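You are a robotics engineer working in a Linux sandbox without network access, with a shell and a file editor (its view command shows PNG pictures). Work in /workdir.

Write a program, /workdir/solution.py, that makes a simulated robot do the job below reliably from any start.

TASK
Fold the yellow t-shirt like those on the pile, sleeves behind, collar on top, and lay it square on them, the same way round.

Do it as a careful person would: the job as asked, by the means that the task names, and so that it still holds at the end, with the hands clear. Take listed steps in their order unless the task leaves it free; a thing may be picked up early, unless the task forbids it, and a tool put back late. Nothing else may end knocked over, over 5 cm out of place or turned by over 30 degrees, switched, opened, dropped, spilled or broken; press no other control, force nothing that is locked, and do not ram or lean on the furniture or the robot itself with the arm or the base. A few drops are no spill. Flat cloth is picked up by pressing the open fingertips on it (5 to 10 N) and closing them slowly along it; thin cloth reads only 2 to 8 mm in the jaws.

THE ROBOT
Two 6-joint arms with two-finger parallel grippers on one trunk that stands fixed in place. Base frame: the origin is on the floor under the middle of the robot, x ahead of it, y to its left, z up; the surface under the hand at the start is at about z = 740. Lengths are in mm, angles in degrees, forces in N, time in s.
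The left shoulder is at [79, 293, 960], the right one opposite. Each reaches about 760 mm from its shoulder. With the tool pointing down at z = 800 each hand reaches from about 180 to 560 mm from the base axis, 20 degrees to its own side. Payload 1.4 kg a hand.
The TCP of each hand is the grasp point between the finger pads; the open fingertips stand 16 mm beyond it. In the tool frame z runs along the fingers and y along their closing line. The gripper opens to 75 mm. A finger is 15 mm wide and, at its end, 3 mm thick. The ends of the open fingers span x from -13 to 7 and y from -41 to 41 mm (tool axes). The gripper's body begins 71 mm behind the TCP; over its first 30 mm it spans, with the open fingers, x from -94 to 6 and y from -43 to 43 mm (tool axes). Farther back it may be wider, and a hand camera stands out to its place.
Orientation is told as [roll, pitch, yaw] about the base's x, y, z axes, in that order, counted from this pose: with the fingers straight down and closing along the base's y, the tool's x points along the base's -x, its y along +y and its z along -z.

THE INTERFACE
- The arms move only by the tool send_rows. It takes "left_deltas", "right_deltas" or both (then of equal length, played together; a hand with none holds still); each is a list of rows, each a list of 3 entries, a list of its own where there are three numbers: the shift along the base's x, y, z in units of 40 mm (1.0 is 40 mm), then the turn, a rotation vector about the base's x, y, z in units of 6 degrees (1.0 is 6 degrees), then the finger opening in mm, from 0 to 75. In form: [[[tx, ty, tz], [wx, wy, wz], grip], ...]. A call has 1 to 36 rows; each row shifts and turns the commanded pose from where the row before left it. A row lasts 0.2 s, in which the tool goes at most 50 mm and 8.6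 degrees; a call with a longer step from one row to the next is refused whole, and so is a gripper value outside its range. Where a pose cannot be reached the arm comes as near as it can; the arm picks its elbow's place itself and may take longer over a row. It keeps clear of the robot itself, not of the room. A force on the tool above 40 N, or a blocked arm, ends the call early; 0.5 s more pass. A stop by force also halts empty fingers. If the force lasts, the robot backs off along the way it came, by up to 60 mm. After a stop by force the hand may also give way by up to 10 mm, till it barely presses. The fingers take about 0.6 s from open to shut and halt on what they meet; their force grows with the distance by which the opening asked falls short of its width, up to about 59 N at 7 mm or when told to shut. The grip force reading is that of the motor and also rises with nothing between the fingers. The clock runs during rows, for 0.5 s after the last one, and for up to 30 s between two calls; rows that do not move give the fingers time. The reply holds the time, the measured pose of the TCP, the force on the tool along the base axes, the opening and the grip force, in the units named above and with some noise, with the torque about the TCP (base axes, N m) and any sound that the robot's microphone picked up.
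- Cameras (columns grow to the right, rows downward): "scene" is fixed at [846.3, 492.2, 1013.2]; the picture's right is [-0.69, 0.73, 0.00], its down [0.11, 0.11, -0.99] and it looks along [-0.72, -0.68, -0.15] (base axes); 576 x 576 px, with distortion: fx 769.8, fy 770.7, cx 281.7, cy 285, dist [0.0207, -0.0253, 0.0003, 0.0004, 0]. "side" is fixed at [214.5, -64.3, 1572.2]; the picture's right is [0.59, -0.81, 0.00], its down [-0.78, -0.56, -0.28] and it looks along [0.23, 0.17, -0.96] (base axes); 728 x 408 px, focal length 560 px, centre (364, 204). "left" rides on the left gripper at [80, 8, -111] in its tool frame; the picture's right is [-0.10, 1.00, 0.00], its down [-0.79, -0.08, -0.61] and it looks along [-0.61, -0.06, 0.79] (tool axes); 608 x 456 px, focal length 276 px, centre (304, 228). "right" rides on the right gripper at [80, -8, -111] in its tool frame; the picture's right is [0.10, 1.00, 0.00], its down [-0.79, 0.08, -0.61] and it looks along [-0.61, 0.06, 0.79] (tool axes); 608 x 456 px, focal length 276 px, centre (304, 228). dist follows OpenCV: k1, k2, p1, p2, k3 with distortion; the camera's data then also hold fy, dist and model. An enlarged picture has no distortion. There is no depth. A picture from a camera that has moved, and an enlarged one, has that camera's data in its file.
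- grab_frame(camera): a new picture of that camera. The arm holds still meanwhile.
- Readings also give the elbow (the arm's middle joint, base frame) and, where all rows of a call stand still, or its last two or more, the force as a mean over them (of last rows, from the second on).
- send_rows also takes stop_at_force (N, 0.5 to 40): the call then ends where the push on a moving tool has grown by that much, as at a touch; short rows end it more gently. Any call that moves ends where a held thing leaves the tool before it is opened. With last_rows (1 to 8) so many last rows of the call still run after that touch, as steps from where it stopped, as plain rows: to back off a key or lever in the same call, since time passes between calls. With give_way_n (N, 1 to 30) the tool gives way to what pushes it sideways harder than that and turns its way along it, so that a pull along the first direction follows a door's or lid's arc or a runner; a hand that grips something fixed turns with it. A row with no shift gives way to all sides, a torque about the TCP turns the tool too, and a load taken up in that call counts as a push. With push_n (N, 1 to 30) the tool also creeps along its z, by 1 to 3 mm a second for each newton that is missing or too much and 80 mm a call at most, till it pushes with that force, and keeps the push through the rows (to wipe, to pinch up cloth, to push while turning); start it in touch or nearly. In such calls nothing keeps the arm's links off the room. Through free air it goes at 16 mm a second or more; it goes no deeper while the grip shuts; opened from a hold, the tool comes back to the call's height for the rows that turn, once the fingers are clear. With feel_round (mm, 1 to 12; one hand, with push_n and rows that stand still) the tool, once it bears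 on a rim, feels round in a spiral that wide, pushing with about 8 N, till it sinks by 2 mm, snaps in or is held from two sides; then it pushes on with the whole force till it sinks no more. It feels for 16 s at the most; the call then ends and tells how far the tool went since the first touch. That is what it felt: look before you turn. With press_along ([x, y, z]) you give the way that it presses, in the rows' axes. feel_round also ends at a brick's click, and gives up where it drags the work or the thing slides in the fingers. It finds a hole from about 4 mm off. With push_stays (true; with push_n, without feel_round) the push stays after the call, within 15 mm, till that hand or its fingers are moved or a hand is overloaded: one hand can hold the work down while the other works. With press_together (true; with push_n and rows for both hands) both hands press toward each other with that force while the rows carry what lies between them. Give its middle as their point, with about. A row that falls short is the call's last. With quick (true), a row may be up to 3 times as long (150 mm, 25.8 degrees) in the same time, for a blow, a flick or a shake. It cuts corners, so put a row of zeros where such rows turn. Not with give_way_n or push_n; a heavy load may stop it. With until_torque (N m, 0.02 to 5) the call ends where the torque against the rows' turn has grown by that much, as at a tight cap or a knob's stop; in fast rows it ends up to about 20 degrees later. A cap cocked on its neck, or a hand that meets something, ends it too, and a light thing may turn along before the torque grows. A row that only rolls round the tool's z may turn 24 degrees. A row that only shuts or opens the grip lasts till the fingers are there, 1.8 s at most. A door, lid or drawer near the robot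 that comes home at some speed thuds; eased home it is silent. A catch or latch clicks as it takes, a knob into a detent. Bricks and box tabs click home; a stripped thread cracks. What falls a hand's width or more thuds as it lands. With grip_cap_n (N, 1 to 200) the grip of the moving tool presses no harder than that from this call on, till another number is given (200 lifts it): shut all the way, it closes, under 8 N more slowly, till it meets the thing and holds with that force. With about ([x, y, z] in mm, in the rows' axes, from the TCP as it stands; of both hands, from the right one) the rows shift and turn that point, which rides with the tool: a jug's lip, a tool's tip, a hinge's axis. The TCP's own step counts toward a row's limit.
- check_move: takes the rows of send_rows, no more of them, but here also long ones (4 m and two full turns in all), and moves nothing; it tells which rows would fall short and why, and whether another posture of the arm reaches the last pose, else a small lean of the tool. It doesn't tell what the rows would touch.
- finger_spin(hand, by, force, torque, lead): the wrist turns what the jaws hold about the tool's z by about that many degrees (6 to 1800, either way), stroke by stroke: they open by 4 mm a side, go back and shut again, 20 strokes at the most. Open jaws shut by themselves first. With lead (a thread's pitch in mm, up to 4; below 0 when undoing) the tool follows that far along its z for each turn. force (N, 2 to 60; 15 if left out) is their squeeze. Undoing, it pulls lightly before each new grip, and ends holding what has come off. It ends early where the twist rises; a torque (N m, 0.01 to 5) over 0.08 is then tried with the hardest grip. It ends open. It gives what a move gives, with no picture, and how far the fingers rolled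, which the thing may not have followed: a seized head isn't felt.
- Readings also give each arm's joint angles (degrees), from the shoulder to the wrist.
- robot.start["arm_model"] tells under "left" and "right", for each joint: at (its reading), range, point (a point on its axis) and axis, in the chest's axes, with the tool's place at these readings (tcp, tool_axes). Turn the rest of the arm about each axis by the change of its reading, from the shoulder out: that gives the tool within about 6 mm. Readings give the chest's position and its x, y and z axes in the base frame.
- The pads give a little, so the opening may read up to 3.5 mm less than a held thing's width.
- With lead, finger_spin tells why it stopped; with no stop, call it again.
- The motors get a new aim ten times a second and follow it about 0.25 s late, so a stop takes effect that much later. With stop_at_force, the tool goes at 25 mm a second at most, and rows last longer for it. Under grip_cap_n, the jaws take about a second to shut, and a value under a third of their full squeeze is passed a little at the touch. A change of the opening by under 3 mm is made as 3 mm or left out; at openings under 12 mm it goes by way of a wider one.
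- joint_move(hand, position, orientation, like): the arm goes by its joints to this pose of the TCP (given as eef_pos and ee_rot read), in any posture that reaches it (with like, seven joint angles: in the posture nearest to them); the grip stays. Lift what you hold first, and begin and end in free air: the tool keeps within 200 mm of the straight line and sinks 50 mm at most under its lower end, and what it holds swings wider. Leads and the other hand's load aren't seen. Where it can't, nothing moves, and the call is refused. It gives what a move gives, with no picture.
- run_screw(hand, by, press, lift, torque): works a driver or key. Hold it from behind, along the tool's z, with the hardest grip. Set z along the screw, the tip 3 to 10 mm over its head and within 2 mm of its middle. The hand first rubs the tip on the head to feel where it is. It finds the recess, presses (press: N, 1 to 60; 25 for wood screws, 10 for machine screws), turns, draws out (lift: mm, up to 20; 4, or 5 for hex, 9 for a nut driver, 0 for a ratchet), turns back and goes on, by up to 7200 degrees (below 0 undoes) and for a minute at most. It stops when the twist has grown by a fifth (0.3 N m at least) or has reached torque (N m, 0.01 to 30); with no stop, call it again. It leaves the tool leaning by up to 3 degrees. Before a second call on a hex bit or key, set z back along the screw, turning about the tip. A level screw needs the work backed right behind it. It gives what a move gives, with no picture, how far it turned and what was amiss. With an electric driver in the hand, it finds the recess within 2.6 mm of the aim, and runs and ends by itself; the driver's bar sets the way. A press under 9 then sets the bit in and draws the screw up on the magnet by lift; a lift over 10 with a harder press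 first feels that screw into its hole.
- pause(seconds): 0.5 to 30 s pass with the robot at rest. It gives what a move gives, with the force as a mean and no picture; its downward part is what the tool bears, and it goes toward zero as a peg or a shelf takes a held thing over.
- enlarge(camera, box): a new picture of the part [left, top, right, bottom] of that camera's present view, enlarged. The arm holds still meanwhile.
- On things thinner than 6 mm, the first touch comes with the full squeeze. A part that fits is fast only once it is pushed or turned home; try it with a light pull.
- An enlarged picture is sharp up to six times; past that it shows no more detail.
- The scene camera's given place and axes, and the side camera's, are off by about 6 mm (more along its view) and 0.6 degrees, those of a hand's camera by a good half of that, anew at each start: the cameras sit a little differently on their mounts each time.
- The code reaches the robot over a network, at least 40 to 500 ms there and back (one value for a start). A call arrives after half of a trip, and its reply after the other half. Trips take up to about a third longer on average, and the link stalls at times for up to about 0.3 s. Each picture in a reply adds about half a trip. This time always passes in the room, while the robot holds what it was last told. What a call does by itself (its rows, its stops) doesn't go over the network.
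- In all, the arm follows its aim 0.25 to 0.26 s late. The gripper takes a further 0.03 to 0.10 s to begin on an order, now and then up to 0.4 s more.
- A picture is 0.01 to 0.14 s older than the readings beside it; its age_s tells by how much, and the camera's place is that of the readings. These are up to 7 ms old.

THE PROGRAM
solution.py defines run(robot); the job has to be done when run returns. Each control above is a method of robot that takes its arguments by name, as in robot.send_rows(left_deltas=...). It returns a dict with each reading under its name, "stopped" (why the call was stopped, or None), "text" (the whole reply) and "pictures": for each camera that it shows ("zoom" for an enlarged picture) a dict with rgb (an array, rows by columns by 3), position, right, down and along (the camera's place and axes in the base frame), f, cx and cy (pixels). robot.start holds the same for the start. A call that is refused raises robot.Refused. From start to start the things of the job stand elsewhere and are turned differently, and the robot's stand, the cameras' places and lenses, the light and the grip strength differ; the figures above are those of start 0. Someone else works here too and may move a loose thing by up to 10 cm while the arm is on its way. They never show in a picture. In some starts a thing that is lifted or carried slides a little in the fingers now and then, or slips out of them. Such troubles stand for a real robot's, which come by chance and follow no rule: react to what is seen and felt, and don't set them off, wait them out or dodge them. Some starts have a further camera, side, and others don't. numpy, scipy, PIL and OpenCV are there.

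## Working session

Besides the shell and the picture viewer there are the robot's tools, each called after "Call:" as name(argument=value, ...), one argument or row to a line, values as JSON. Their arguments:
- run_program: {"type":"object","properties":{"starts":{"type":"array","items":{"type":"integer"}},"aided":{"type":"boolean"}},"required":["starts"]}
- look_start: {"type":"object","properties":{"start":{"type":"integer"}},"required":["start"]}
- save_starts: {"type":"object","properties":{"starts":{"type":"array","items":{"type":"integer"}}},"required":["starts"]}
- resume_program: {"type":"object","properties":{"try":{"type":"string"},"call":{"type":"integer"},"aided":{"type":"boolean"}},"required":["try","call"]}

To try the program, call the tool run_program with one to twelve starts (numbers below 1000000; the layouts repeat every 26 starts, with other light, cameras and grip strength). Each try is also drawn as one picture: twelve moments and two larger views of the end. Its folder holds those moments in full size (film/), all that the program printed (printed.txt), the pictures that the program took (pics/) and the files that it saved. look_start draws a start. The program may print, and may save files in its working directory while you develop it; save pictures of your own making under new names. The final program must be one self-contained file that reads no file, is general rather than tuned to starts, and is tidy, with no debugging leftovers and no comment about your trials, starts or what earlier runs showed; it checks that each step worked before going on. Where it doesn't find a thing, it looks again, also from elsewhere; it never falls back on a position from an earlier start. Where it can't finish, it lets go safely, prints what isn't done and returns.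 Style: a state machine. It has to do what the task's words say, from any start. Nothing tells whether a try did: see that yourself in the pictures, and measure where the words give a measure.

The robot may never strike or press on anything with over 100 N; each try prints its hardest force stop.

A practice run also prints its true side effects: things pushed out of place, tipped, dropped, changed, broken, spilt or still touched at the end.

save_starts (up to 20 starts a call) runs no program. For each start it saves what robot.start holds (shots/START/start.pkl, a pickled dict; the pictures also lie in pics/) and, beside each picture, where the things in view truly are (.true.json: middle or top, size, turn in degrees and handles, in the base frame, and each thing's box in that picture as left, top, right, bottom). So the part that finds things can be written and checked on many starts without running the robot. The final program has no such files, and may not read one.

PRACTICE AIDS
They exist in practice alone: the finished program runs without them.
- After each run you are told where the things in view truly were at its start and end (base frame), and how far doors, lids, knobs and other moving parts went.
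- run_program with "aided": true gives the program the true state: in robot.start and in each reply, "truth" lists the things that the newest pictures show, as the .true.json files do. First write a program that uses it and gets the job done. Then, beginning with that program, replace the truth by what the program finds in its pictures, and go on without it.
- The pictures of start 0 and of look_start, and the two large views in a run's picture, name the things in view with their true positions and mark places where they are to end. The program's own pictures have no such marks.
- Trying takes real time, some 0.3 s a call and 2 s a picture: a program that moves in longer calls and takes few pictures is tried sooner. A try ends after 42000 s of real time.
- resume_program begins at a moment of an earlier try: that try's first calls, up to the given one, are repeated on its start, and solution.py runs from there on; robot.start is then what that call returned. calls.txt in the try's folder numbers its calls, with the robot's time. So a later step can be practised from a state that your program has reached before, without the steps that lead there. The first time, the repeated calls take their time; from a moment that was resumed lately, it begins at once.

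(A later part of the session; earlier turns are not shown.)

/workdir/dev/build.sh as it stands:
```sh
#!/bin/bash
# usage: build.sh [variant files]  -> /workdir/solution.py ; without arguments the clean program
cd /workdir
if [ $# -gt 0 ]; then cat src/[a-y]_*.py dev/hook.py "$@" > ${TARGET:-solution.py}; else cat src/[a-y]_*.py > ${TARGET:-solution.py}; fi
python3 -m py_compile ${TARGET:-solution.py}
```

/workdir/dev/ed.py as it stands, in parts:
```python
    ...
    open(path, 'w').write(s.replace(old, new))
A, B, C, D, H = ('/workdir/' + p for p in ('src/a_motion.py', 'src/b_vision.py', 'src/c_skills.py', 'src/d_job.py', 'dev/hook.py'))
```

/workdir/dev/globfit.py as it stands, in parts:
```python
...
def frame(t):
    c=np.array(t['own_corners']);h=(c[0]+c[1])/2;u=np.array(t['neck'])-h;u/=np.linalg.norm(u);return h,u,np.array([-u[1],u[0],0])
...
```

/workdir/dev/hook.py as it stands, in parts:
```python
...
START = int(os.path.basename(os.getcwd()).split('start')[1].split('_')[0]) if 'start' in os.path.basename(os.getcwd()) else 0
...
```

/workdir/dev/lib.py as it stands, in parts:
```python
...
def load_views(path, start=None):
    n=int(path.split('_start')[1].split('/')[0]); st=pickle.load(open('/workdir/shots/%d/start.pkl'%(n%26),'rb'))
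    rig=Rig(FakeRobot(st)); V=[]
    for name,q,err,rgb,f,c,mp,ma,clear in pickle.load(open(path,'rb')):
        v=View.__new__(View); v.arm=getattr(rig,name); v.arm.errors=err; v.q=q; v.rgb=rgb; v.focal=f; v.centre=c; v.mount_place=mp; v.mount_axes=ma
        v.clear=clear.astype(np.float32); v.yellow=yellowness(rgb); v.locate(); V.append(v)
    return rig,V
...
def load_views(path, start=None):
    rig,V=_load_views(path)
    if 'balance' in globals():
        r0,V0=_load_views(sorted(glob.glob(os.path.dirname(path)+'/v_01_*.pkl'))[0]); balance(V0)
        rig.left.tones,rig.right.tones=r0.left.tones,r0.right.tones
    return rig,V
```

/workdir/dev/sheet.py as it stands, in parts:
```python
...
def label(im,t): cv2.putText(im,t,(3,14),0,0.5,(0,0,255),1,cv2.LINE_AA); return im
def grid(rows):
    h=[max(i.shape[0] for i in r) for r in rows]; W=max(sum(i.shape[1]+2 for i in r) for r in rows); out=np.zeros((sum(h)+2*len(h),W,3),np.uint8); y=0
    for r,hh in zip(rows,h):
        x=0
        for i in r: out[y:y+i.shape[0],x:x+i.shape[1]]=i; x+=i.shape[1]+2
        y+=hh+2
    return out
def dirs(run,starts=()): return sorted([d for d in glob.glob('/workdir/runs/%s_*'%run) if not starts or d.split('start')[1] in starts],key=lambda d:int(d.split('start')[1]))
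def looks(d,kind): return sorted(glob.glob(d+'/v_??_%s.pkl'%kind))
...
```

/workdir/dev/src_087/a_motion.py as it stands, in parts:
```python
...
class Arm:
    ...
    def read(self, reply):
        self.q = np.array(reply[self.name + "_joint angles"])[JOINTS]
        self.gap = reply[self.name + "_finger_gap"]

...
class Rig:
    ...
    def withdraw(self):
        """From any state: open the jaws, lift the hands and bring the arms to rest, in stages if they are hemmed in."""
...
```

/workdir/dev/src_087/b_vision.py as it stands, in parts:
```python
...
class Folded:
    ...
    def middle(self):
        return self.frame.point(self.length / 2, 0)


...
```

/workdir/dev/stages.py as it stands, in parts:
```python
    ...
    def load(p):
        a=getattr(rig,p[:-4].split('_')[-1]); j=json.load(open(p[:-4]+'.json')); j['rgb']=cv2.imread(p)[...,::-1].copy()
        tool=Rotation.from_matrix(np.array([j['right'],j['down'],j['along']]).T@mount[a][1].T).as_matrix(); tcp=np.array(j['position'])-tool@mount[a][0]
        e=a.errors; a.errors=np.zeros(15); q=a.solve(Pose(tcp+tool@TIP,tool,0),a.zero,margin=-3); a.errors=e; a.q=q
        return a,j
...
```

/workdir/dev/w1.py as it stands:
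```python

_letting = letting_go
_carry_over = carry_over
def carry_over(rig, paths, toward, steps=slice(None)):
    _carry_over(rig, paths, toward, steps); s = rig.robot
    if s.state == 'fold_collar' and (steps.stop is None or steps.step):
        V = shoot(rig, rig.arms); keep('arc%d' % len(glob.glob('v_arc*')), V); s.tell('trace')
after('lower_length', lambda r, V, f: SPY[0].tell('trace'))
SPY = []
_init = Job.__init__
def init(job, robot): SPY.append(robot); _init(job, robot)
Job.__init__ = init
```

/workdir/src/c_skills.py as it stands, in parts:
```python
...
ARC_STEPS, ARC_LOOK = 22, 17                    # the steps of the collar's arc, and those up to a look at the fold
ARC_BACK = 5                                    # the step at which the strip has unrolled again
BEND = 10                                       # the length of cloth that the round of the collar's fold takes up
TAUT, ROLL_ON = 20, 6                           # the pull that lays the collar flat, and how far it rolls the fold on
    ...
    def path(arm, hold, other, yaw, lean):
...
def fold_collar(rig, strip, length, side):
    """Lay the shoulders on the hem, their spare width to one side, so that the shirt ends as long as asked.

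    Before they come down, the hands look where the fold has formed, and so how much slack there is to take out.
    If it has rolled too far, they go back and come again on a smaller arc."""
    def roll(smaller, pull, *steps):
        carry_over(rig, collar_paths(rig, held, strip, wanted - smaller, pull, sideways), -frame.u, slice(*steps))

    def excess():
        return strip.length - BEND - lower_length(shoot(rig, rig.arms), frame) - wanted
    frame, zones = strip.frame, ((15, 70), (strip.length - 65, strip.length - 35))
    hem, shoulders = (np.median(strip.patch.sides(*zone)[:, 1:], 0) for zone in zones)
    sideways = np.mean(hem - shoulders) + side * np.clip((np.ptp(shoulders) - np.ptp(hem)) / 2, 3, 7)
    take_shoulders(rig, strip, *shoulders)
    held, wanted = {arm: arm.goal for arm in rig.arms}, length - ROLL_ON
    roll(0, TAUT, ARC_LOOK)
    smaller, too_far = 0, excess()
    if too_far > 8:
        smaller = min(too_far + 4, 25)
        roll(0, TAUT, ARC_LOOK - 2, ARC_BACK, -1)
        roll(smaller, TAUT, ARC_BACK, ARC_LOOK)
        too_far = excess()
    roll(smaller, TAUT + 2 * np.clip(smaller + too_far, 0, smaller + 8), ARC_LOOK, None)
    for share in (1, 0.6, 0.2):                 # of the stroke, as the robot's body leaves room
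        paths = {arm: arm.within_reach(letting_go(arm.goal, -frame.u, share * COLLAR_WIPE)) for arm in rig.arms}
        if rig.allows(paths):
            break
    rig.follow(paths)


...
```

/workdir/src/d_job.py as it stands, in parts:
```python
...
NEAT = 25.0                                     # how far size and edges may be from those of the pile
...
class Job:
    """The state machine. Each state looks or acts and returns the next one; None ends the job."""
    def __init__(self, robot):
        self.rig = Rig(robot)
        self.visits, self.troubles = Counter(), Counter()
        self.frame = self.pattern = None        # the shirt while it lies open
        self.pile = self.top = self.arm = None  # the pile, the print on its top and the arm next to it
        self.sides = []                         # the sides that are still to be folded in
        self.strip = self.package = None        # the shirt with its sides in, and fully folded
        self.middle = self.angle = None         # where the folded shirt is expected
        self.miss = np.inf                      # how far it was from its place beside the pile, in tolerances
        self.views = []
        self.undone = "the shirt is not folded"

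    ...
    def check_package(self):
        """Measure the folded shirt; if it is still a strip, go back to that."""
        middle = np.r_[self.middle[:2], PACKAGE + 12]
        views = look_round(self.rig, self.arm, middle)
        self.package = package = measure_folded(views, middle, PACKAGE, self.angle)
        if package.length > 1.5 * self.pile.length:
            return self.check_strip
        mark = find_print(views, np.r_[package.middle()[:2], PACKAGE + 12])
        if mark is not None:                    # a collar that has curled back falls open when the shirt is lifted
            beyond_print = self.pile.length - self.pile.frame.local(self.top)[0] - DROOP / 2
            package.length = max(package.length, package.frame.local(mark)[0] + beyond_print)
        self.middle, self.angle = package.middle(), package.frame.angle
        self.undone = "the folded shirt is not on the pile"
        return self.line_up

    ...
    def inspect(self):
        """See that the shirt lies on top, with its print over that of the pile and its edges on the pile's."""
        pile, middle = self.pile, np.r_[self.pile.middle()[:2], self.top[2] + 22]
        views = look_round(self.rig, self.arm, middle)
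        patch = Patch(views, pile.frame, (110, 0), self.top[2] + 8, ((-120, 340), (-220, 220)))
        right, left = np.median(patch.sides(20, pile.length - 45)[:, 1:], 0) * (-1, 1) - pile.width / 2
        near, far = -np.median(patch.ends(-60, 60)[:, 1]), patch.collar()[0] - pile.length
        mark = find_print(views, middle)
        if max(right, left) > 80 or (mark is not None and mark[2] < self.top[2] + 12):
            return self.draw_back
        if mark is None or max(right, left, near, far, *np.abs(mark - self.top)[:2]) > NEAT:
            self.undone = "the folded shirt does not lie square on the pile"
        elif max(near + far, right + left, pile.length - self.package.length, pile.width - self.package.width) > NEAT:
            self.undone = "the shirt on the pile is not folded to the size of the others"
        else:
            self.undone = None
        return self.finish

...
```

```bash
cd /workdir; for d in runs/092_*; do echo $d; grep -E 'LOWER|COLLAR|TRUTH trace|PACKAGE|SCOOP|OVERH|REP|^PILE| check ' $d/out.txt | sed "s/, 'top'.*//" | cut -c1-150 | awk '!s[$0]++'; done; cat > dev/arcs2.py <<'EOF'
import sys; sys.path.insert(0,'/workdir/dev')
from stages import *
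rows=[]
for d in dirs(sys.argv[1],sys.argv[2:]):
    row=[]
    for p in sorted(glob.glob(d+'/v_arc*.pkl')+glob.glob(d+'/v_lower*.pkl'),key=os.path.getmtime):
        rig,V=load_views(p); row.append(label(cv2.resize(V[0].rgb[:300,40:570,::-1],(265,150)),d[-4:]+os.path.basename(p)[1:-4]))
    rig,V=load_views(looks(d,'check_package')[0]); row.append(cv2.resize(V[0].rgb[:330,100:550,::-1],(205,150)))
    rows.append(row)
cv2.imwrite('/workdir/dev/v.jpg',grid(rows),[cv2.IMWRITE_JPEG_QUALITY,88])
EOF
python3 dev/arcs2.py 092; cp dev/v.jpg dev/v3.jpg; python3 dev/fin.py 092 check_package:-1; cp dev/v.jpg dev/v2.jpg;  python3 dev/fin.py 092 inspect:-1; python3 -c "
import sys; sys.path.insert(0,'/workdir/dev')
from sheet import *
cv2.imwrite('/workdir/dev/v.jpg',grid([[cv2.imread('/workdir/dev/%s.jpg'%n)] for n in ('v3','v2','v')]))"
```

```text
runs/092_start3063
PILE [414.3 -560.2] -5.5 L 220 W 186 neck 0 like 2.0 793.5030892358433
COLLAR 27 8 226 20
LOWER 204.5
TRUTH trace {'c': [[263, -31, 757], [272, 13, 757], [287, 20, 757], [328, -39, 749]], 'neck': [351.0, -6.0, 821.0]
COLLAR 27 8 226 35
  #190 check left hand would fall short: row 29, 30, 31, 32, 33, 34 (row 29: the arm would meet the robot's body; short by 7.0 mm and 0.0 degrees; ano
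COLLAR 27 4 226 35
  #191 check left hand would fall short: row 31 (row 31: the arm would meet the robot's body; short by 12.0 mm and 1.0 degrees; another posture of the
COLLAR 27 0 226 35
TRUTH trace {'c': [[238, -24, 752], [246, 9, 747], [264, 21, 748], [295, -40, 749]], 'neck': [262.0, -7.0, 773.0]
PACKAGE [306.0 -12.8] -178.2 L 238 W 190 neck 0 like 0.9
REP package hem [[68, 7], [58, -24]] slv [[41, -35], [13, 26]] neck [87, 4] c [-1, -3] top 777
PACKAGE [449.5 -200.0] 4.6 L 236 W 186 neck 0 like 0.8
REP package hem [[46, 8], [38, -20]] slv [[20, -30], [-6, 29]] neck [100, 6] c [-21, 3] top 775
PACKAGE [448.2 -206.5] -3.0 L 235 W 186 neck 0 like 1.0
REP package hem [[46, 11], [38, -19]] slv [[19, -29], [-6, 30]] neck [98, 8] c [-21, 2] top 773
PILE [413.5 -561.2] -5.5 L 220 W 186 neck 0 like 2.4 794.4068120130027
SCOOP 6.7 [443.2 -256.8 750.0]
OVERHANG [9.0 0.3 4.0 6.0]
REP final hem [[52, 22], [38, -25]] slv [[21, -35], [-6, 38]] neck [84, 8] c [-24, 4] top 838 pile [-9, 3] -0
runs/092_start3075
PILE [342.3 -421.0] 15.5 L 218 W 178 neck 0 like 1.8 800.4642819253979
COLLAR 27 8 224 20
LOWER 200.0
TRUTH trace {'c': [[278, -17, 749], [290, 32, 763], [343, -47, 754], [326, 57, 786]], 'neck': [366.0, 2.0, 809.0]
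TRUTH trace {'c': [[278, -17, 750], [290, 32, 763], [457, -33, 783], [510, 54, 788]], 'neck': [582.0, 1.0, 817.0]
COLLAR 27 8 209 20
LOWER 220.0
TRUTH trace {'c': [[278, -18, 749], [290, 31, 763], [388, -37, 749], [359, 52, 778]], 'neck': [387.0, 1.0, 800.0]
COLLAR 27 8 209 29
TRUTH trace {'c': [[252, -16, 750], [259, 29, 760], [341, -41, 749], [303, 46, 753]], 'neck': [306.0, 0.0, 765.0]
PACKAGE [289.0 -8.1] 179.5 L 222 W 174 neck 0 like 1.3
REP package hem [[59, 12], [55, -20]] slv [[-33, 35], [13, -48]] neck [21, -9] c [-17, -3] top 803
PACKAGE [305.3 -57.0] 29.4 L 224 W 164 neck 0 like 1.2
REP package hem [[69, 11], [64, -24]] slv [[-25, 31], [18, -51]] neck [25, -12] c [-10, -6] top 805
PACKAGE [306.6 -59.1] 15.2 L 222 W 168 neck 0 like 1.1
REP package hem [[67, 13], [63, -23]] slv [[-27, 32], [17, -50]] neck [26, -11] c [-11, -5] top 807
PILE [342.8 -420.5] 15.2 L 215 W 178 neck 0 like 1.3 800.5548026688334
SCOOP 6.9 [315.6 -100.7 746.2]
OVERHANG [1.0 13.2 10.0 0.0]
REP final hem [[72, 19], [63, -25]] slv [[-24, 35], [18, -48]] neck [110, 7] c [-7, -2] top 847 pile [3, 7] -0
runs/092_start3080
PILE [353.0 -509.6] -11.7 L 216 W 182 neck 0 like 1.6 801.8185967880735
COLLAR 27 8 222 20
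LOWER 204.5
TRUTH trace {'c': [[281, -5, 754], [281, 35, 762], [353, -38, 757], [325, 63, 788]], 'neck': [369.0, 15.0, 805.0]
COLLAR 27 8 222 33
  #187 check right hand would fall short: row 30, 31, 32 (row 30: the arm would meet the robot's body; short by 7.0 mm and 0.0 degrees; another postur
COLLAR 27 4 222 33
TRUTH trace {'c': [[239, -7, 752], [233, 33, 751], [305, -40, 752], [256, 53, 751]], 'neck': [284.0, 13.0, 775.0]
PACKAGE [289.8 -1.8] -179.3 L 230 W 170 neck 0 like 1.8
REP package hem [[52, 5], [56, -36]] slv [[-15, 39], [36, -54]] neck [102, -11] c [-13, -5] top 781
PACKAGE [428.8 -153.1] -2.8 L 225 W 164 neck 0 like 1.5
REP package hem [[51, 8], [53, -32]] slv [[-17, 44], [30, -50]] neck [95, -3] c [-17, 0] top 782
PILE [352.4 -510.7] -11.8 L 214 W 180 neck 0 like 1.8 802.4315948056644
SCOOP 8.1 [424.6 -193.4 744.8]
OVERHANG [-1.0 9.2 9.0 -3.0]
REP final hem [[66, 21], [56, -42]] slv [[-4, 42], [34, -57]] neck [105, -3] c [-10, 1] top 843 pile [2, 14] 1
runs/092_start3084
PILE [430.4 -396.6] -30.7 L 218 W 180 neck 0 like 2.1 798.075364414027
COLLAR 27 8 224 20
  #169 check left hand would fall short: row 31 (row 31: the arm would meet the robot's body; short by 15.0 mm and 2.0 degrees; another posture of the
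COLLAR 27 4 224 20
LOWER 204.75
TRUTH trace {'c': [[271, -12, 756], [274, 11, 757], [307, -46, 756], [328, 43, 770]], 'neck': [358.0, -9.0, 823.0]
COLLAR 27 8 224 28
  #175 check left hand would fall short: row 29, 30, 31, 32, 33, 34 (row 29: the arm would meet the robot's body; short by 6.0 mm and 0.0 degrees; ano
COLLAR 27 4 224 28
  #176 check left hand would fall short: row 31 (row 31: the arm would meet the robot's body; short by 13.0 mm and 2.0 degrees; another posture of the
COLLAR 27 0 224 28
TRUTH trace {'c': [[251, -11, 754], [248, 14, 751], [284, -47, 748], [295, 36, 753]], 'neck': [272.0, -9.0, 775.0]
PACKAGE [321.1 -10.1] 176.3 L 229 W 182 neck 0 like 2.2
REP package hem [[70, 3], [75, -20]] slv [[35, 38], [28, -46]] neck [101, 7] c [0, 2] top 773
PACKAGE [456.4 -120.6] -31.6 L 226 W 186 neck 0 like 2.1
REP package hem [[45, -5], [50, -30]] slv [[10, 29], [7, -56]] neck [92, -2] c [-23, -9] top 771
PACKAGE [557.7 -72.0] -28.7 L 225 W 184 neck 0 like 1.8
REP package hem [[46, -6], [49, -29]] slv [[12, 29], [7, -56]] neck [94, -2] c [-23, -8] top 771
PILE [431.2 -396.8] -30.5 L 217 W 180 neck 0 like 2.1 798.1836061929108
SCOOP 8.2 [532.4 -113.5 741.5]
OVERHANG [-3.0 2.9 1.0 3.0]
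REP final hem [[51, 11], [48, -31]] slv [[15, 33], [6, -56]] neck [77, -6] c [-20, -5] top 842 pile [-11, -2] -1
```

View /workdir/dev/v.jpg

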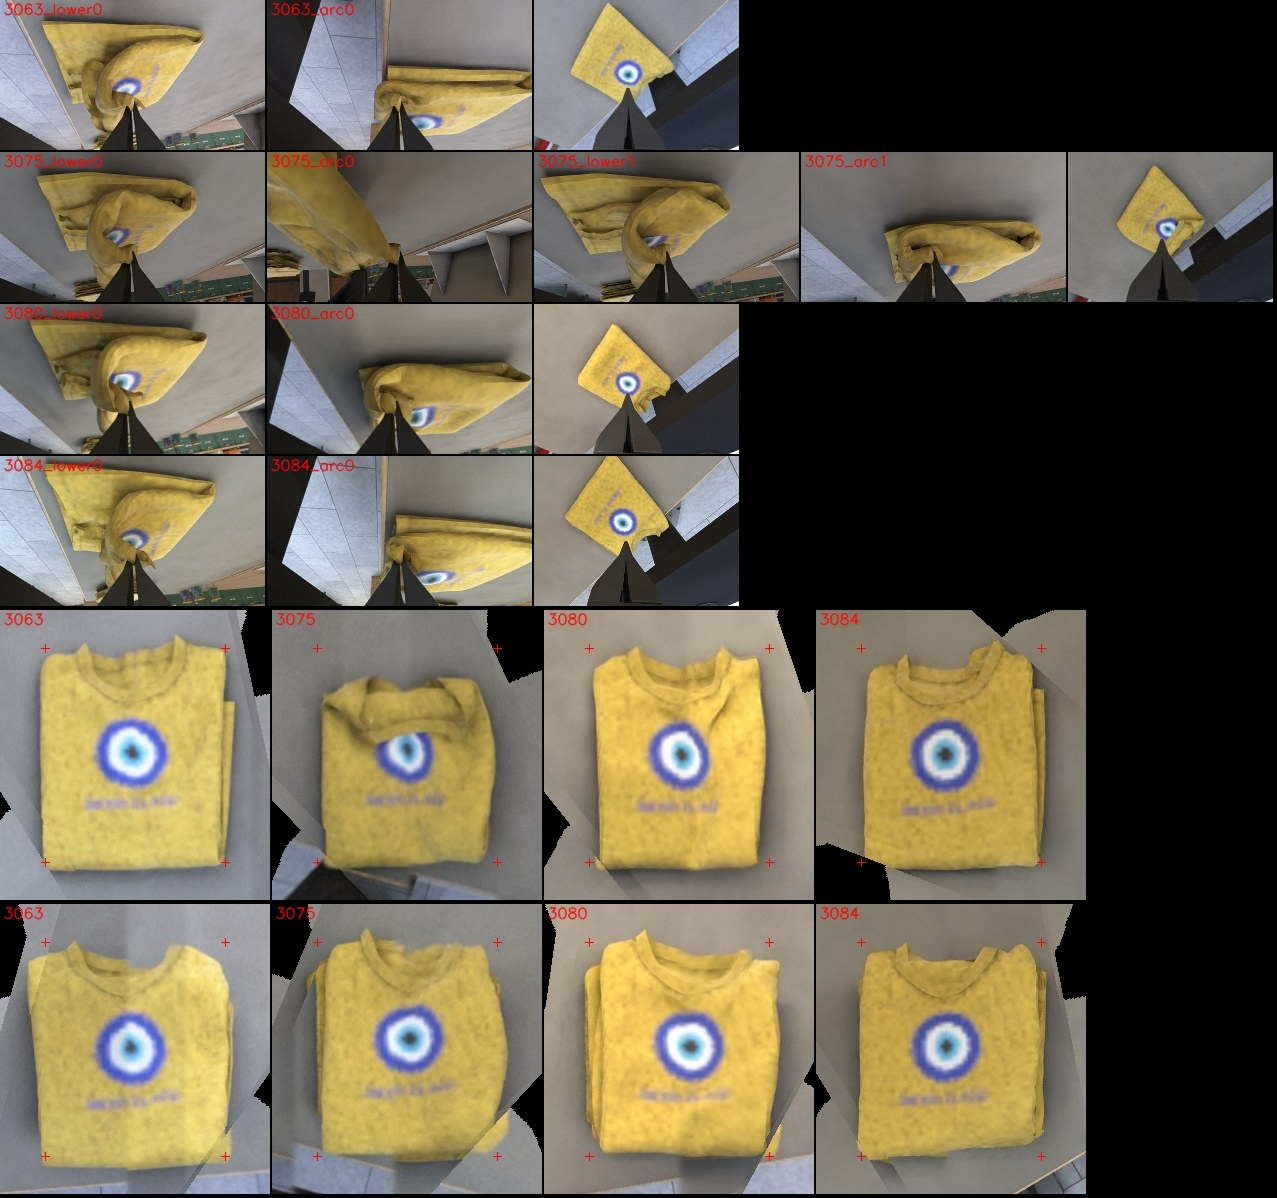

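```bash
cd /workdir && python3 - <<'EOF'
p='src/c_skills.py'; s=open(p).read()
s=s.replace('''    if too_far > 8:
        smaller = min(too_far + 4, 25)''','''    if too_far > TOO_LONG:
        smaller = min(too_far, 25)''')
s=s.replace("TAUT + 2 * np.clip(smaller + too_far, 0, smaller + 8), ARC_LOOK, None)","TAUT + 2 * (smaller + np.clip(too_far, 0, 8)), ARC_LOOK, None)")
s=s.replace('''ARC_BACK = 5                                    # the step at which the strip has unrolled again
''','''TOO_LONG, ARC_BACK = 12, 5                      # a fold that far out is unrolled again, back to that step
''')
open(p,'w').write(s)
p='src/d_job.py'; s=open(p).read()
old=s[s.index("        elif max(near + far"):s.index('            self.undone = "the shirt on the pile is not folded')]
s=s.replace(old,"        elif max(near + far, right + left, pile.length - self.package.length, pile.width - self.widest) > NEAT:\n")
s=s.replace('''        self.middle, self.angle = package.middle(), package.frame.angle
        self.undone''','''        self.middle, self.angle, self.widest = package.middle(), package.frame.angle, max(self.widest, package.width)
        self.undone''')
s=s.replace('''        self.miss = np.inf                      #''','''        self.widest = 0.0                       # its width while no side is rumpled by the jaws
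        self.miss = np.inf                      #''')
open(p,'w').write(s)
EOF
cat > dev/w2.py <<'EOF'

_paths = collar_paths
COUNT = [0]
def collar_paths(rig, held, strip, length, pull, sideways):
    return _paths(rig, held, strip, length + 16, pull - (32 if pull > TAUT else 0), sideways)
TOO_LONG = 6
STOP = lambda job, name: name == 'check_pile'
EOF
dev/build.sh dev/w1.py dev/w2.py && ls runs/092_*/st_*fold_collar*
```

```text
runs/092_start3063/st_172_fold_collar.pkl
runs/092_start3075/st_159_fold_collar.pkl
runs/092_start3080/st_161_fold_collar.pkl
runs/092_start3084/st_156_fold_collar.pkl
```

```bash
cd /workdir && cat > dev/w3.py <<'EOF'

TOO_LONG = 2
STOP = lambda job, name: name == 'check_pile'
RESUME = lambda st: ('092_start%d' % START, {3063: 172, 3075: 159, 3080: 161, 3084: 156}[START])
EOF
dev/build.sh dev/w1.py dev/w3.py
```

```text
(no output)
```

Call:
resume_program(
  try="092_start3075",
  call=159,
  aided=true,
)

```text
start 3075: the program ran to its end; ended at 376 s after 110 calls; force stops 0; side effects: none; picture: runs/093_start3075/film.png
truly, at the start (base frame, mm): yellow t-shirt middle [489.0, -36.0, 742.0], its own corners (two of the hem, then the upper outer ends) [[241.0, -177.0, 742.0], [276.0, 154.0, 742.0], [630.0, 203.0, 743.0], [577.0, -299.0, 743.0]], the middle of its top edge [691.0, -57.0, 742.0], 100% lying open; folded yellow t-shirt middle [344.0, -413.0, 792.0], turned -75.0 degrees; folded yellow t-shirt middle [351.0, -417.0, 771.0], turned -74.0 degrees; folded yellow t-shirt middle [355.0, -407.0, 750.0], turned -77.0 degrees
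truly, at the end (base frame, mm): yellow t-shirt middle [293.0, -67.0, 753.0], its own corners (two of the hem, then the upper outer ends) [[359.0, -29.0, 749.0], [362.0, -82.0, 756.0], [265.0, -42.0, 749.0], [329.0, -106.0, 758.0]], the middle of its top edge [408.0, -29.0, 742.0], 27% lying open; folded yellow t-shirt middle [344.0, -413.0, 792.0], turned -75.0 degrees; folded yellow t-shirt middle [351.0, -417.0, 771.0], turned -74.0 degrees; folded yellow t-shirt middle [355.0, -407.0, 750.0], turned -77.0 degrees
```

Call:
resume_program(
  try="092_start3080",
  call=161,
  aided=true,
)

```text
start 3080: the program ran to its end; ended at 280 s after 99 calls; force stops 0; side effects: none; picture: runs/094_start3080/film.png
truly, at the start (base frame, mm): yellow t-shirt middle [498.0, -28.0, 742.0], its own corners (two of the hem, then the upper outer ends) [[225.0, -112.0, 742.0], [331.0, 203.0, 742.0], [687.0, 175.0, 743.0], [527.0, -304.0, 743.0]], the middle of its top edge [690.0, -92.0, 742.0], 100% lying open; folded yellow t-shirt middle [357.0, -497.0, 792.0], turned -101.0 degrees; folded yellow t-shirt middle [358.0, -511.0, 771.0], turned -100.0 degrees; folded yellow t-shirt middle [365.0, -505.0, 750.0], turned -102.0 degrees
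truly, at the end (base frame, mm): yellow t-shirt middle [412.0, -154.0, 753.0], its own corners (two of the hem, then the upper outer ends) [[498.0, -165.0, 753.0], [490.0, -205.0, 753.0], [429.0, -102.0, 750.0], [432.0, -208.0, 763.0]], the middle of its top edge [516.0, -187.0, 744.0], 25% lying open; folded yellow t-shirt middle [357.0, -497.0, 792.0], turned -101.0 degrees; folded yellow t-shirt middle [358.0, -511.0, 771.0], turned -100.0 degrees; folded yellow t-shirt middle [365.0, -505.0, 750.0], turned -102.0 degrees
```

Call:
resume_program(
  try="092_start3063",
  call=172,
  aided=true,
)

```text
start 3063: the program ran to its end; ended at 281 s after 79 calls; force stops 0; side effects: none; picture: runs/095_start3063/film.png
truly, at the start (base frame, mm): yellow t-shirt middle [533.0, -136.0, 742.0], its own corners (two of the hem, then the upper outer ends) [[299.0, -299.0, 742.0], [305.0, 34.0, 742.0], [651.0, 114.0, 742.0], [644.0, -390.0, 743.0]], the middle of its top edge [736.0, -140.0, 742.0], 100% lying open; folded yellow t-shirt middle [405.0, -557.0, 792.0], turned -96.0 degrees; folded yellow t-shirt middle [408.0, -568.0, 771.0], turned -95.0 degrees; folded yellow t-shirt middle [414.0, -564.0, 750.0], turned -98.0 degrees
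truly, at the end (base frame, mm): yellow t-shirt middle [423.0, -198.0, 753.0], its own corners (two of the hem, then the upper outer ends) [[513.0, -187.0, 754.0], [502.0, -218.0, 756.0], [446.0, -202.0, 745.0], [420.0, -169.0, 755.0]], the middle of its top edge [537.0, -207.0, 746.0], 27% lying open; folded yellow t-shirt middle [405.0, -557.0, 792.0], turned -96.0 degrees; folded yellow t-shirt middle [408.0, -568.0, 771.0], turned -95.0 degrees; folded yellow t-shirt middle [414.0, -564.0, 750.0], turned -98.0 degrees
```

```bash
cd /workdir; for d in runs/09[345]_*; do echo $d; grep -E 'LOWER|COLLAR|TRUTH trace|PACKAGE|SCOOP|OVERH|^PILE' $d/out.txt | sed "s/, 'top'.*//" | cut -c1-150 | awk '!s[$0]++'; done; python3 dev/arcs2.py '09[345]'; cp dev/v.jpg dev/v3.jpg; python3 dev/fin.py '09[345]' check_package:-1;  python3 -c "
import sys; sys.path.insert(0,'/workdir/dev')
from sheet import *
cv2.imwrite('/workdir/dev/v.jpg',grid([[cv2.imread('/workdir/dev/%s.jpg'%n)] for n in ('v3','v')]))"
```

```text
runs/093_start3075
COLLAR 27 8 224 20
LOWER 202.0
TRUTH trace {'c': [[280, -18, 749], [291, 32, 763], [346, -45, 753], [331, 55, 782]], 'neck': [365.0, -3.0, 808.0]
TRUTH trace {'c': [[280, -18, 749], [291, 32, 763], [450, -28, 781], [505, 55, 788]], 'neck': [580.0, -1.0, 816.0]
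COLLAR 27 8 215 20
LOWER 216.5
TRUTH trace {'c': [[280, -18, 749], [291, 32, 763], [396, -29, 749], [355, 49, 770]], 'neck': [376.0, -2.0, 804.0]
COLLAR 27 8 215 36
TRUTH trace {'c': [[242, -16, 749], [253, 31, 755], [336, -35, 749], [294, 44, 759]], 'neck': [287.0, -2.0, 765.0]
PACKAGE [275.9 -9.3] 171.0 L 233 W 174 neck 0 like -0.3
PACKAGE [302.3 -51.4] 27.6 L 236 W 166 neck 0 like 1.9
PACKAGE [305.5 -59.2] 15.4 L 234 W 168 neck 0 like 1.7
runs/094_start3080
COLLAR 27 8 222 20
LOWER 213.75
TRUTH trace {'c': [[278, -4, 754], [278, 35, 763], [362, -48, 752], [344, 56, 780]], 'neck': [369.0, 12.0, 814.0]
TRUTH trace {'c': [[259, -7, 755], [257, 36, 753], [341, -49, 750], [309, 53, 763]], 'neck': [288.0, 11.0, 772.0]
PACKAGE [336.6 2.0] -179.4 L 212 W 172 neck 0 like 0.6
PACKAGE [430.3 -156.4] 0.5 L 213 W 164 neck 0 like 0.1
PACKAGE [424.6 -160.3] -13.7 L 211 W 168 neck 0 like 0.8
runs/095_start3063
COLLAR 27 8 226 20
LOWER 207.75
TRUTH trace {'c': [[261, -30, 757], [271, 14, 758], [309, 23, 754], [327, -28, 757]], 'neck': [356.0, -7.0, 825.0]
TRUTH trace {'c': [[261, -30, 757], [270, 11, 757], [444, 25, 802], [444, -4, 791]], 'neck': [571.0, 1.0, 828.0]
COLLAR 27 8 221 20
LOWER 217.0
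TRUTH trace {'c': [[261, -30, 757], [270, 12, 757], [327, -8, 745], [366, -34, 757]], 'neck': [363.0, -7.0, 820.0]
COLLAR 27 8 221 29
TRUTH trace {'c': [[232, -25, 756], [244, 11, 755], [298, -10, 745], [327, -43, 759]], 'neck': [271.0, -7.0, 773.0]
PACKAGE [321.5 -15.4] 174.6 L 228 W 192 neck 0 like 2.7
PACKAGE [443.9 -200.7] -2.8 L 221 W 190 neck 0 like 1.4Traceback (most recent call last):
  File "/workdir/dev/arcs2.py", line 7, in <module>
    rig,V=load_views(p); row.append(label(cv2.resize(V[0].rgb[:300,40:570,::-1],(265,150)),d[-4:]+os.path.basename(p)[1:-4]))
          ~~~~~~~~~~^^^
  File "/workdir/dev/lib.py", line 21, in load_views
    r0,V0=_load_views(sorted(glob.glob(os.path.dirname(path)+'/v_01_*.pkl'))[0]); balance(V0)
                      ~~~~~~~~~~~~~~~~~~~~~~~~~~~~~~~~~~~~~~~~~~~~~~~~~~~~~~^^^
IndexError: list index out of range
Traceback (most recent call last):
  File "/workdir/dev/fin.py", line 8, in <module>
    p=L[int(i)]; rig,V=load_views(p)
                       ~~~~~~~~~~^^^
  File "/workdir/dev/lib.py", line 21, in load_views
    r0,V0=_load_views(sorted(glob.glob(os.path.dirname(path)+'/v_01_*.pkl'))[0]); balance(V0)
                      ~~~~~~~~~~~~~~~~~~~~~~~~~~~~~~~~~~~~~~~~~~~~~~~~~~~~~~^^^
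IndexError: list index out of range
```

View /workdir/dev/v.jpg

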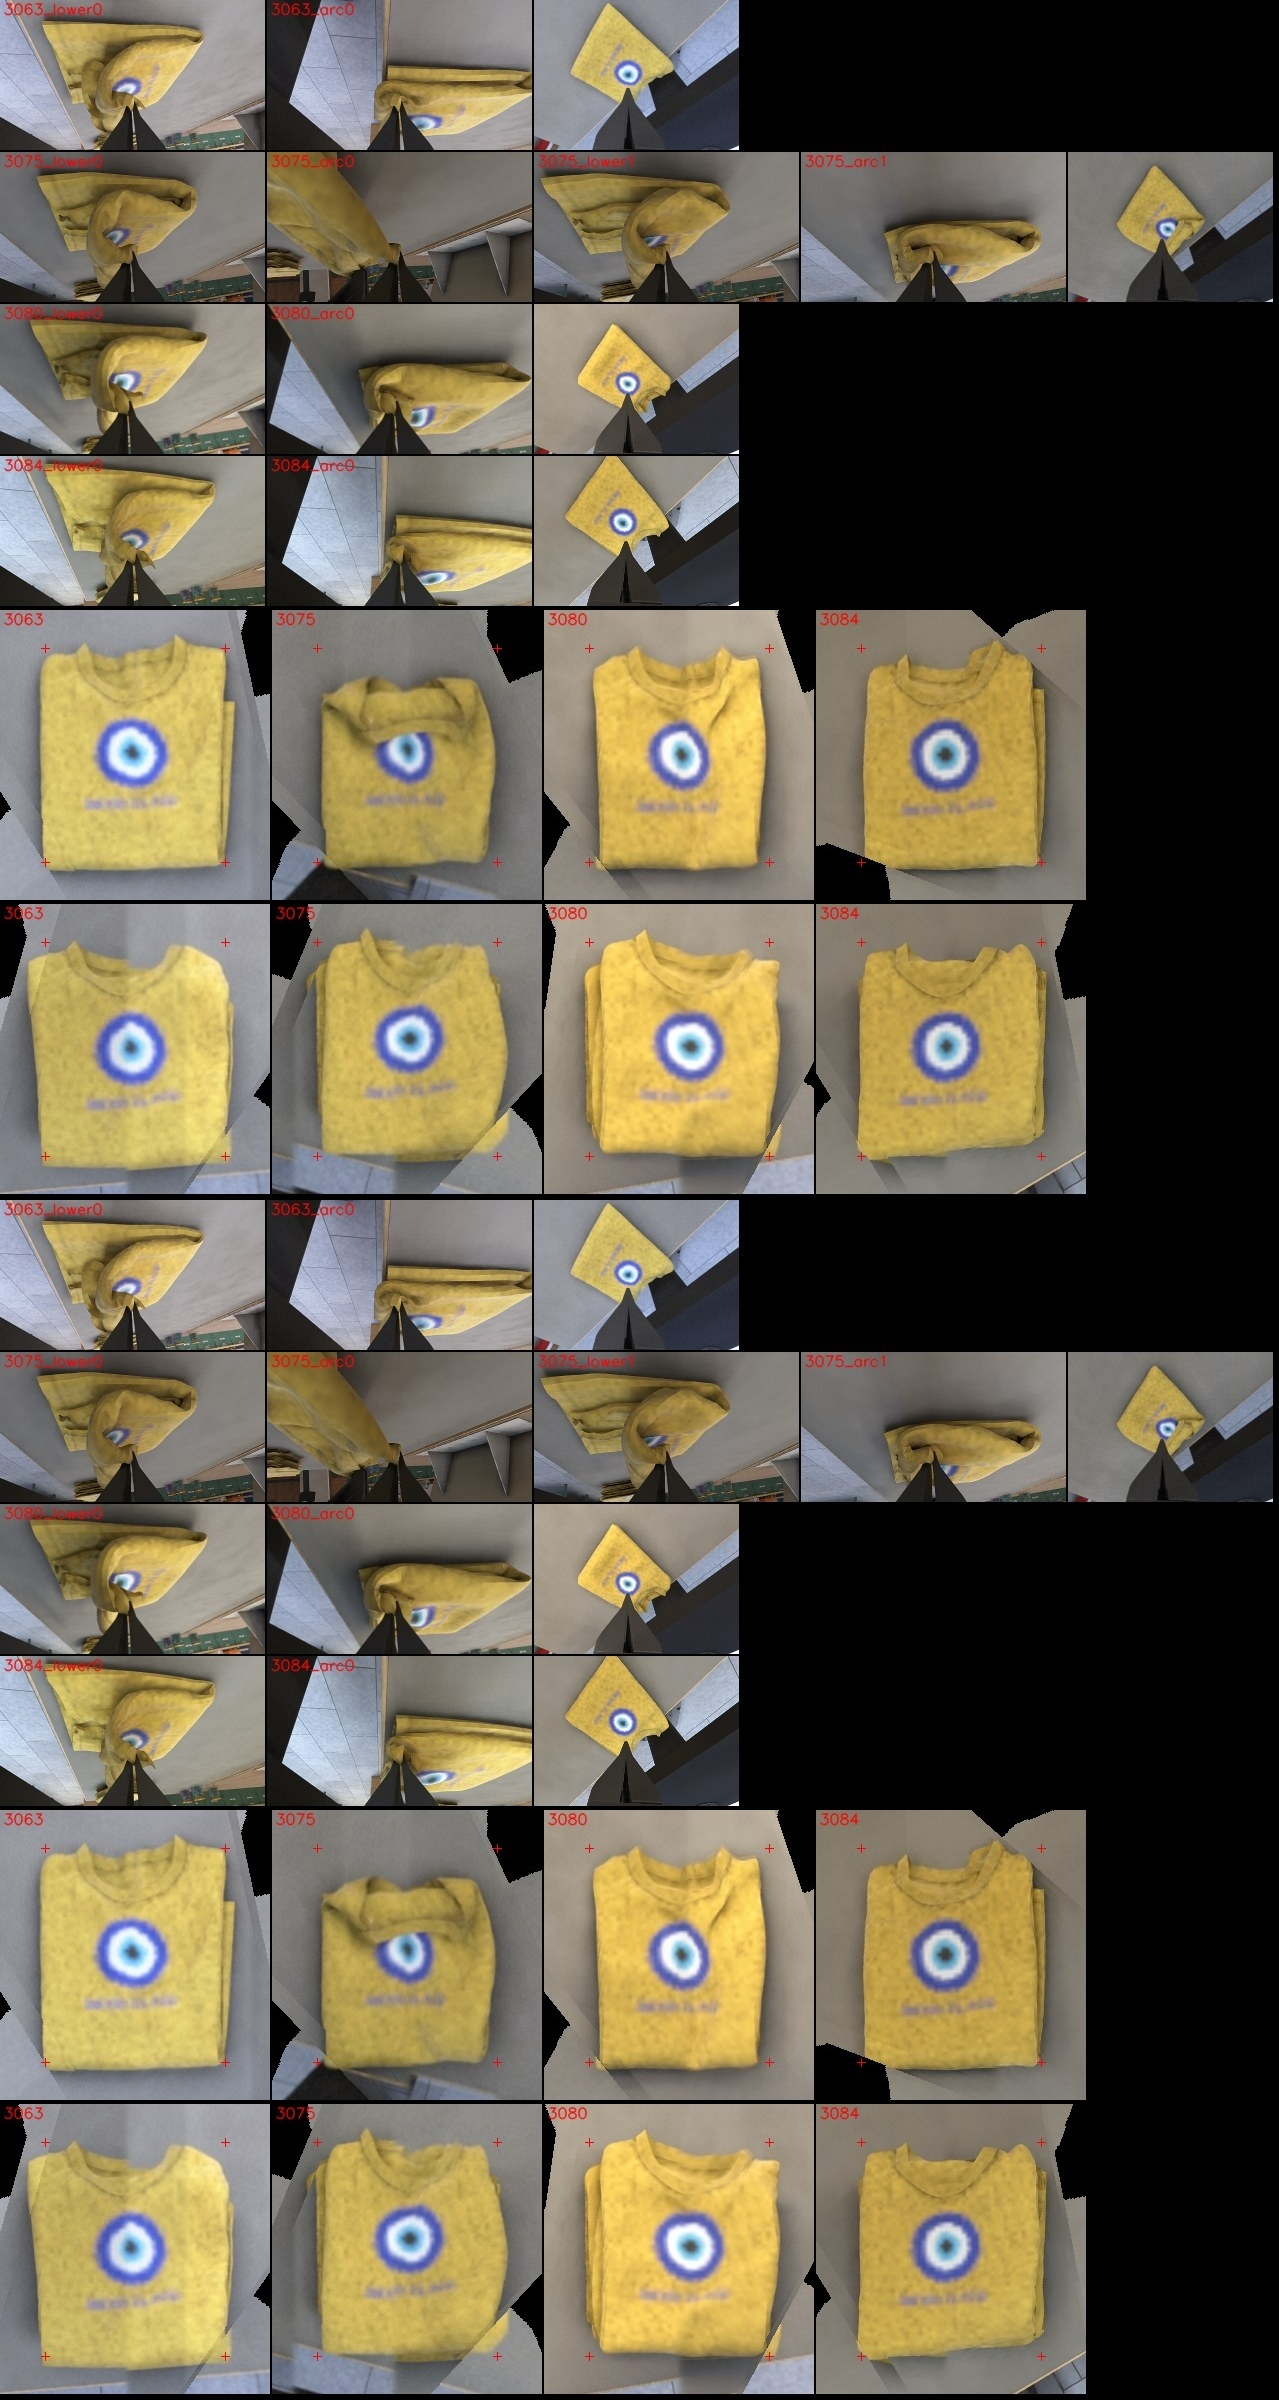

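```bash
cd /workdir && for d in runs/09[345]_*; do cp runs/092_${d#*_}/v_01_*.pkl $d/; done; python3 dev/fin.py '09[345]' check_package:-1; grep -E 'STATE|check ' runs/093*/out.txt | cut -c1-170
```

```text
STATE fold_collar call 159 t 0
STATE check_package call 193 t 266
STATE line_up call 211 t 289
STATE check_package call 224 t 316
STATE line_up call 240 t 335
STATE check_package call 253 t 354
STATE line_up call 269 t 375
STATE check_pile call 269 t 375
```

View /workdir/dev/v.jpg

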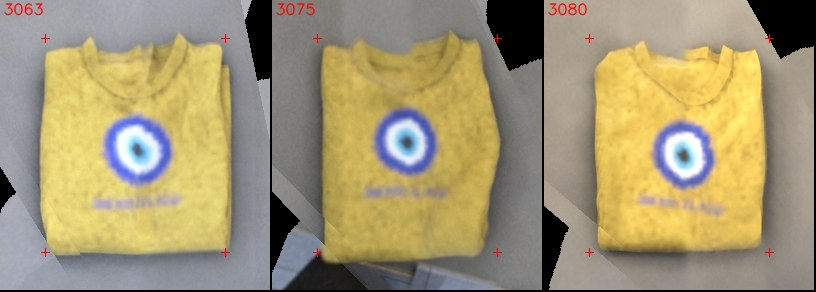

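```bash
cd /workdir && sed -i 's/^TOO_LONG, ARC_BACK = 12, 5 /TOO_LONG, ARC_BACK = 10, 5 /' src/c_skills.py && ls runs/092_start3080/st_*check_package* && cat > dev/w4.py <<'EOF'

RESUME = lambda st: ('092_start3080', int(sorted(glob.glob('/workdir/runs/092_start3080/st_*check_package*'))[0].split('st_')[1][:3]))
_run = Job.run
def job_run(job): job.rig.withdraw(); _run(job)
Job.run = job_run
EOF
dev/build.sh dev/w4.py
```

```text
runs/092_start3080/st_194_check_package.pkl
runs/092_start3080/st_224_check_package.pkl
```

Call:
resume_program(
  try="090_start3080",
  call=209,
  aided=true,
)

```text
start 3080: the program ran to its end; ended at 371 s after 130 calls; force stops 0; side effects: none; picture: runs/096_start3080/film.png
truly, at the start (base frame, mm): yellow t-shirt middle [498.0, -28.0, 742.0], its own corners (two of the hem, then the upper outer ends) [[225.0, -112.0, 742.0], [331.0, 203.0, 742.0], [687.0, 175.0, 743.0], [527.0, -304.0, 743.0]], the middle of its top edge [690.0, -92.0, 742.0], 100% lying open; folded yellow t-shirt middle [357.0, -497.0, 792.0], turned -101.0 degrees; folded yellow t-shirt middle [358.0, -511.0, 771.0], turned -100.0 degrees; folded yellow t-shirt middle [365.0, -505.0, 750.0], turned -102.0 degrees
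truly, at the end (base frame, mm): yellow t-shirt middle [344.0, -500.0, 819.0], its own corners (two of the hem, then the upper outer ends) [[401.0, -492.0, 815.0], [378.0, -533.0, 815.0], [404.0, -457.0, 815.0], [385.0, -572.0, 836.0]], the middle of its top edge [447.0, -528.0, 804.0], 25% lying open; folded yellow t-shirt middle [357.0, -497.0, 792.0], turned -101.0 degrees; folded yellow t-shirt middle [358.0, -511.0, 771.0], turned -100.0 degrees; folded yellow t-shirt middle [365.0, -505.0, 750.0], turned -102.0 degrees
Trouble in line_up: right hand out of reach, approached as far as the arm can: row 2 (row 2: the arm would meet the robot's body; short by 6.0 mm and 0.0 degrees)
The shirt lies folded on the pile.
```

```bash
cd /workdir; d=$(ls -d runs/* | tail -1); echo $d; grep -E 'STATE|check |PACKAGE|SCOOP|OVERH|REP final' $d/out.txt | cut -c1-170; cp runs/092_start3080/v_01_*.pkl $d/; r=$(basename $d | cut -c1-3); python3 dev/fin.py $r check_package:-1; cp dev/v.jpg dev/v2.jpg; python3 dev/fin.py $r inspect:-1; python3 -c "
import sys; sys.path.insert(0,'/workdir/dev')
from sheet import *
cv2.imwrite('/workdir/dev/v.jpg',grid([[cv2.imread('/workdir/dev/%s.jpg'%n) for n in ('v2','v')]]))"; dev/build.sh
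```

```text
runs/096_start3080
STATE check_package call 198 t 228
PACKAGE [278.6 -4.3] -179.5 L 248 W 172 neck 0 like 2.0
STATE line_up call 214 t 243
STATE check_package call 225 t 254
PACKAGE [277.2 -4.2] -180.0 L 251 W 172 neck 0 like 0.4
STATE line_up call 241 t 269
  #244 check right hand would fall short: row 1, 2 (row 1: the arm would meet the robot's body; short by 14.0 mm and 0.0 degrees; another posture of the arm reaches the l
STATE check_package call 256 t 289
PACKAGE [422.9 -155.0] -6.8 L 248 W 172 neck 0 like 1.1
STATE line_up call 272 t 303
STATE check_pile call 272 t 303
STATE lay_on call 288 t 319
SCOOP 6.8 [415.4 -196.9 744.8]
STATE inspect call 306 t 351
OVERHANG [-1.0 1.1 1.0 3.0]
REP final hem [[44, 28], [30, -17]] slv [[40, 63], [45, -54]] neck [96, 2] c [-10, 8] top 853 pile [2, 14] 1
STATE finish call 322 t 367
```

View /workdir/dev/v.jpg

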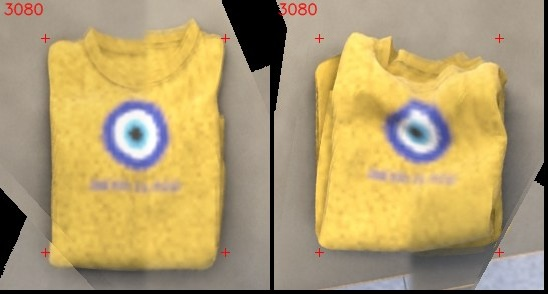

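```bash
cd /workdir; sed -n '/STATE line_up call 214/,/STATE check_package call 225/p;/STATE line_up call 241/,/STATE check_package call 256/p' runs/096_start3080/out.txt | grep -v TRUTH | cut -c1-200; grep -n "def shove" -A17 src/c_skills.py; python3 -c "
import pickle,numpy as np
s=pickle.load(open('shots/3080/start.pkl','rb')); print(s['arm_model']['right']['range'])"
```

```text
STATE line_up call 214 t 243
  #216 send_ t=244.8 r [272.8 -0.0 852.8] [-0.3 -0.2 139.2] g0.0 F[0.0 0.2 1.2]  
  #218 pause t=245.9  
MISSING 0.00
  #220 send_ t=246.8 r [274.8 4.0 853.4] [-1.3 -0.3 139.1] g74.8 F[-1.8 -2.8 -1.2]  
  #221 send_ t=247.8 r [273.4 2.3 813.9] [-0.7 -0.2 139.1] g74.8 F[0.3 -0.5 0.7]  ["row 2 (row 2: the arm would meet the robot's body; short by 6.0 mm and 0.0 degrees)"]
TROUBLE line_up Trouble("right hand out of reach, approached as far as the arm can: row 2 (row 2: the arm would meet the robot's body; short by 6.0 mm and 0.0 degrees)")
['shove', 'press_along', 'touch', 'go', 'follow', 'follow']
  #222 send_ t=249.6 l [327.1 254.7 968.8] [0.1 3.4 -1.4] g30.0 F[1.3 -0.8 0.8]  
  #223 send_ t=251.7 r [274.0 5.2 894.0] [-1.0 -0.3 139.3] g30.2 F[0.5 -0.6 -1.3]  
  #224 joint t=252.5 l [327.1 254.7 968.8] [0.1 3.4 -1.4] g30.0 F[1.5 -0.7 0.3]  
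  #225 joint t=253.9 r [343.2 -244.4 962.3] [-0.3 -2.8 9.5] g30.2 F[2.7 0.6 0.4]  
STATE check_package call 225 t 254
STATE line_up call 241 t 269
  #243 send_ t=270.6 r [271.8 3.1 853.1] [-0.7 -0.1 139.0] g0.0 F[1.0 -0.5 0.9]  
  #244 check right hand would fall short: row 1, 2 (row 1: the arm would meet the robot's body; short by 14.0 mm and 0.0 degrees; another posture of the arm reaches the last pose)
  #246 send_ t=271.9 r [274.4 7.5 855.0] [-2.0 -0.8 129.9] g0.0 F[-1.9 -3.3 -0.8]  
  #248 pause t=273.0  
MISSING 0.00
  #250 send_ t=274.4 r [274.0 7.1 855.5] [-2.0 -0.8 129.1] g74.8 F[-2.3 -3.3 0.3]  
  #251 send_ t=275.6 r [270.5 0.6 791.3] [-0.9 -0.3 129.4] g74.8 F[-0.9 0.9 0.9]  
  #252 send_ t=276.6 r [276.3 10.2 792.7] [-2.7 -1.1 129.3] g74.8 F[-1.4 -2.8 1.3]  
  #253 send_ t=277.6 r [272.3 3.7 792.8] [-1.1 -0.4 129.1] g74.8 F[-1.6 -1.3 -0.4]  
  #254 send_ t=280.0 r [273.4 6.5 768.8] [-2.0 -0.9 129.1] g74.8 F[0.1 0.1 4.1]  
  #255 send_ t=287.2 r [414.5 -144.9 768.8] [0.4 0.7 -65.6] g74.8 F[2.3 1.0 1.3]  
  #256 send_ t=288.6 r [428.2 -145.2 828.6] [2.5 -0.3 -67.4] g74.8 F[-0.2 -0.2 -0.3]  
STATE check_package call 256 t 289
162:def shove(rig, arm, patch, start, end, spin, attempt=0):
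163-    """Move a folded shirt under the two open fingertips, from start to end, and turn it on the way."""
164-    first, last = (bearing(point - arm.points[0]) for point in (start, end))
165-    count = int(max(abs(spin) / 6, np.linalg.norm(end - start) / 12)) + 2
166-    turned, shares = spin + np.clip(spin, -4.5, 4.5), np.r_[0, ease(count)]      # the cloth follows a little late
167-    yaws = ((first + last - turned) / 2 if abs(spin) > 30 else last - turned) + shares * turned
168-    tips = [np.r_[(start + t * (end - start))[:2], TABLE + 8] for t in shares]
169-    for ahead in np.sign(spin) * np.arange(0, 41, 10):     # near the robot, the camera has to begin farther round
170-        path = [Pose(tip, tool, 75) for tip, tool in zip(tips, arm.leans(tips, yaws + ahead))]
171-        rig.travel({arm: path[0].but(85 * UP, grip=0)})
172-        if rig.allows({arm: [pose.but((-8, 0, -4), press=4 + attempt) for pose in path[:1] + path]}):
173-            break
174-    confirm(rig, [arm], patch)
175-    rig.follow({arm: [arm.goal.but(grip=75)]})
176-    press_along(rig, {arm: path}, 3 + attempt)
177-
178-
179-def closing_line(pose, toward):
[[-148.0, 173.0], [-88.0, 118.0], [0.0, 0.0], [2.0, 175.0], [-88.0, 88.0], [2.0, 178.0], [-118.0, 118.0]]
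```

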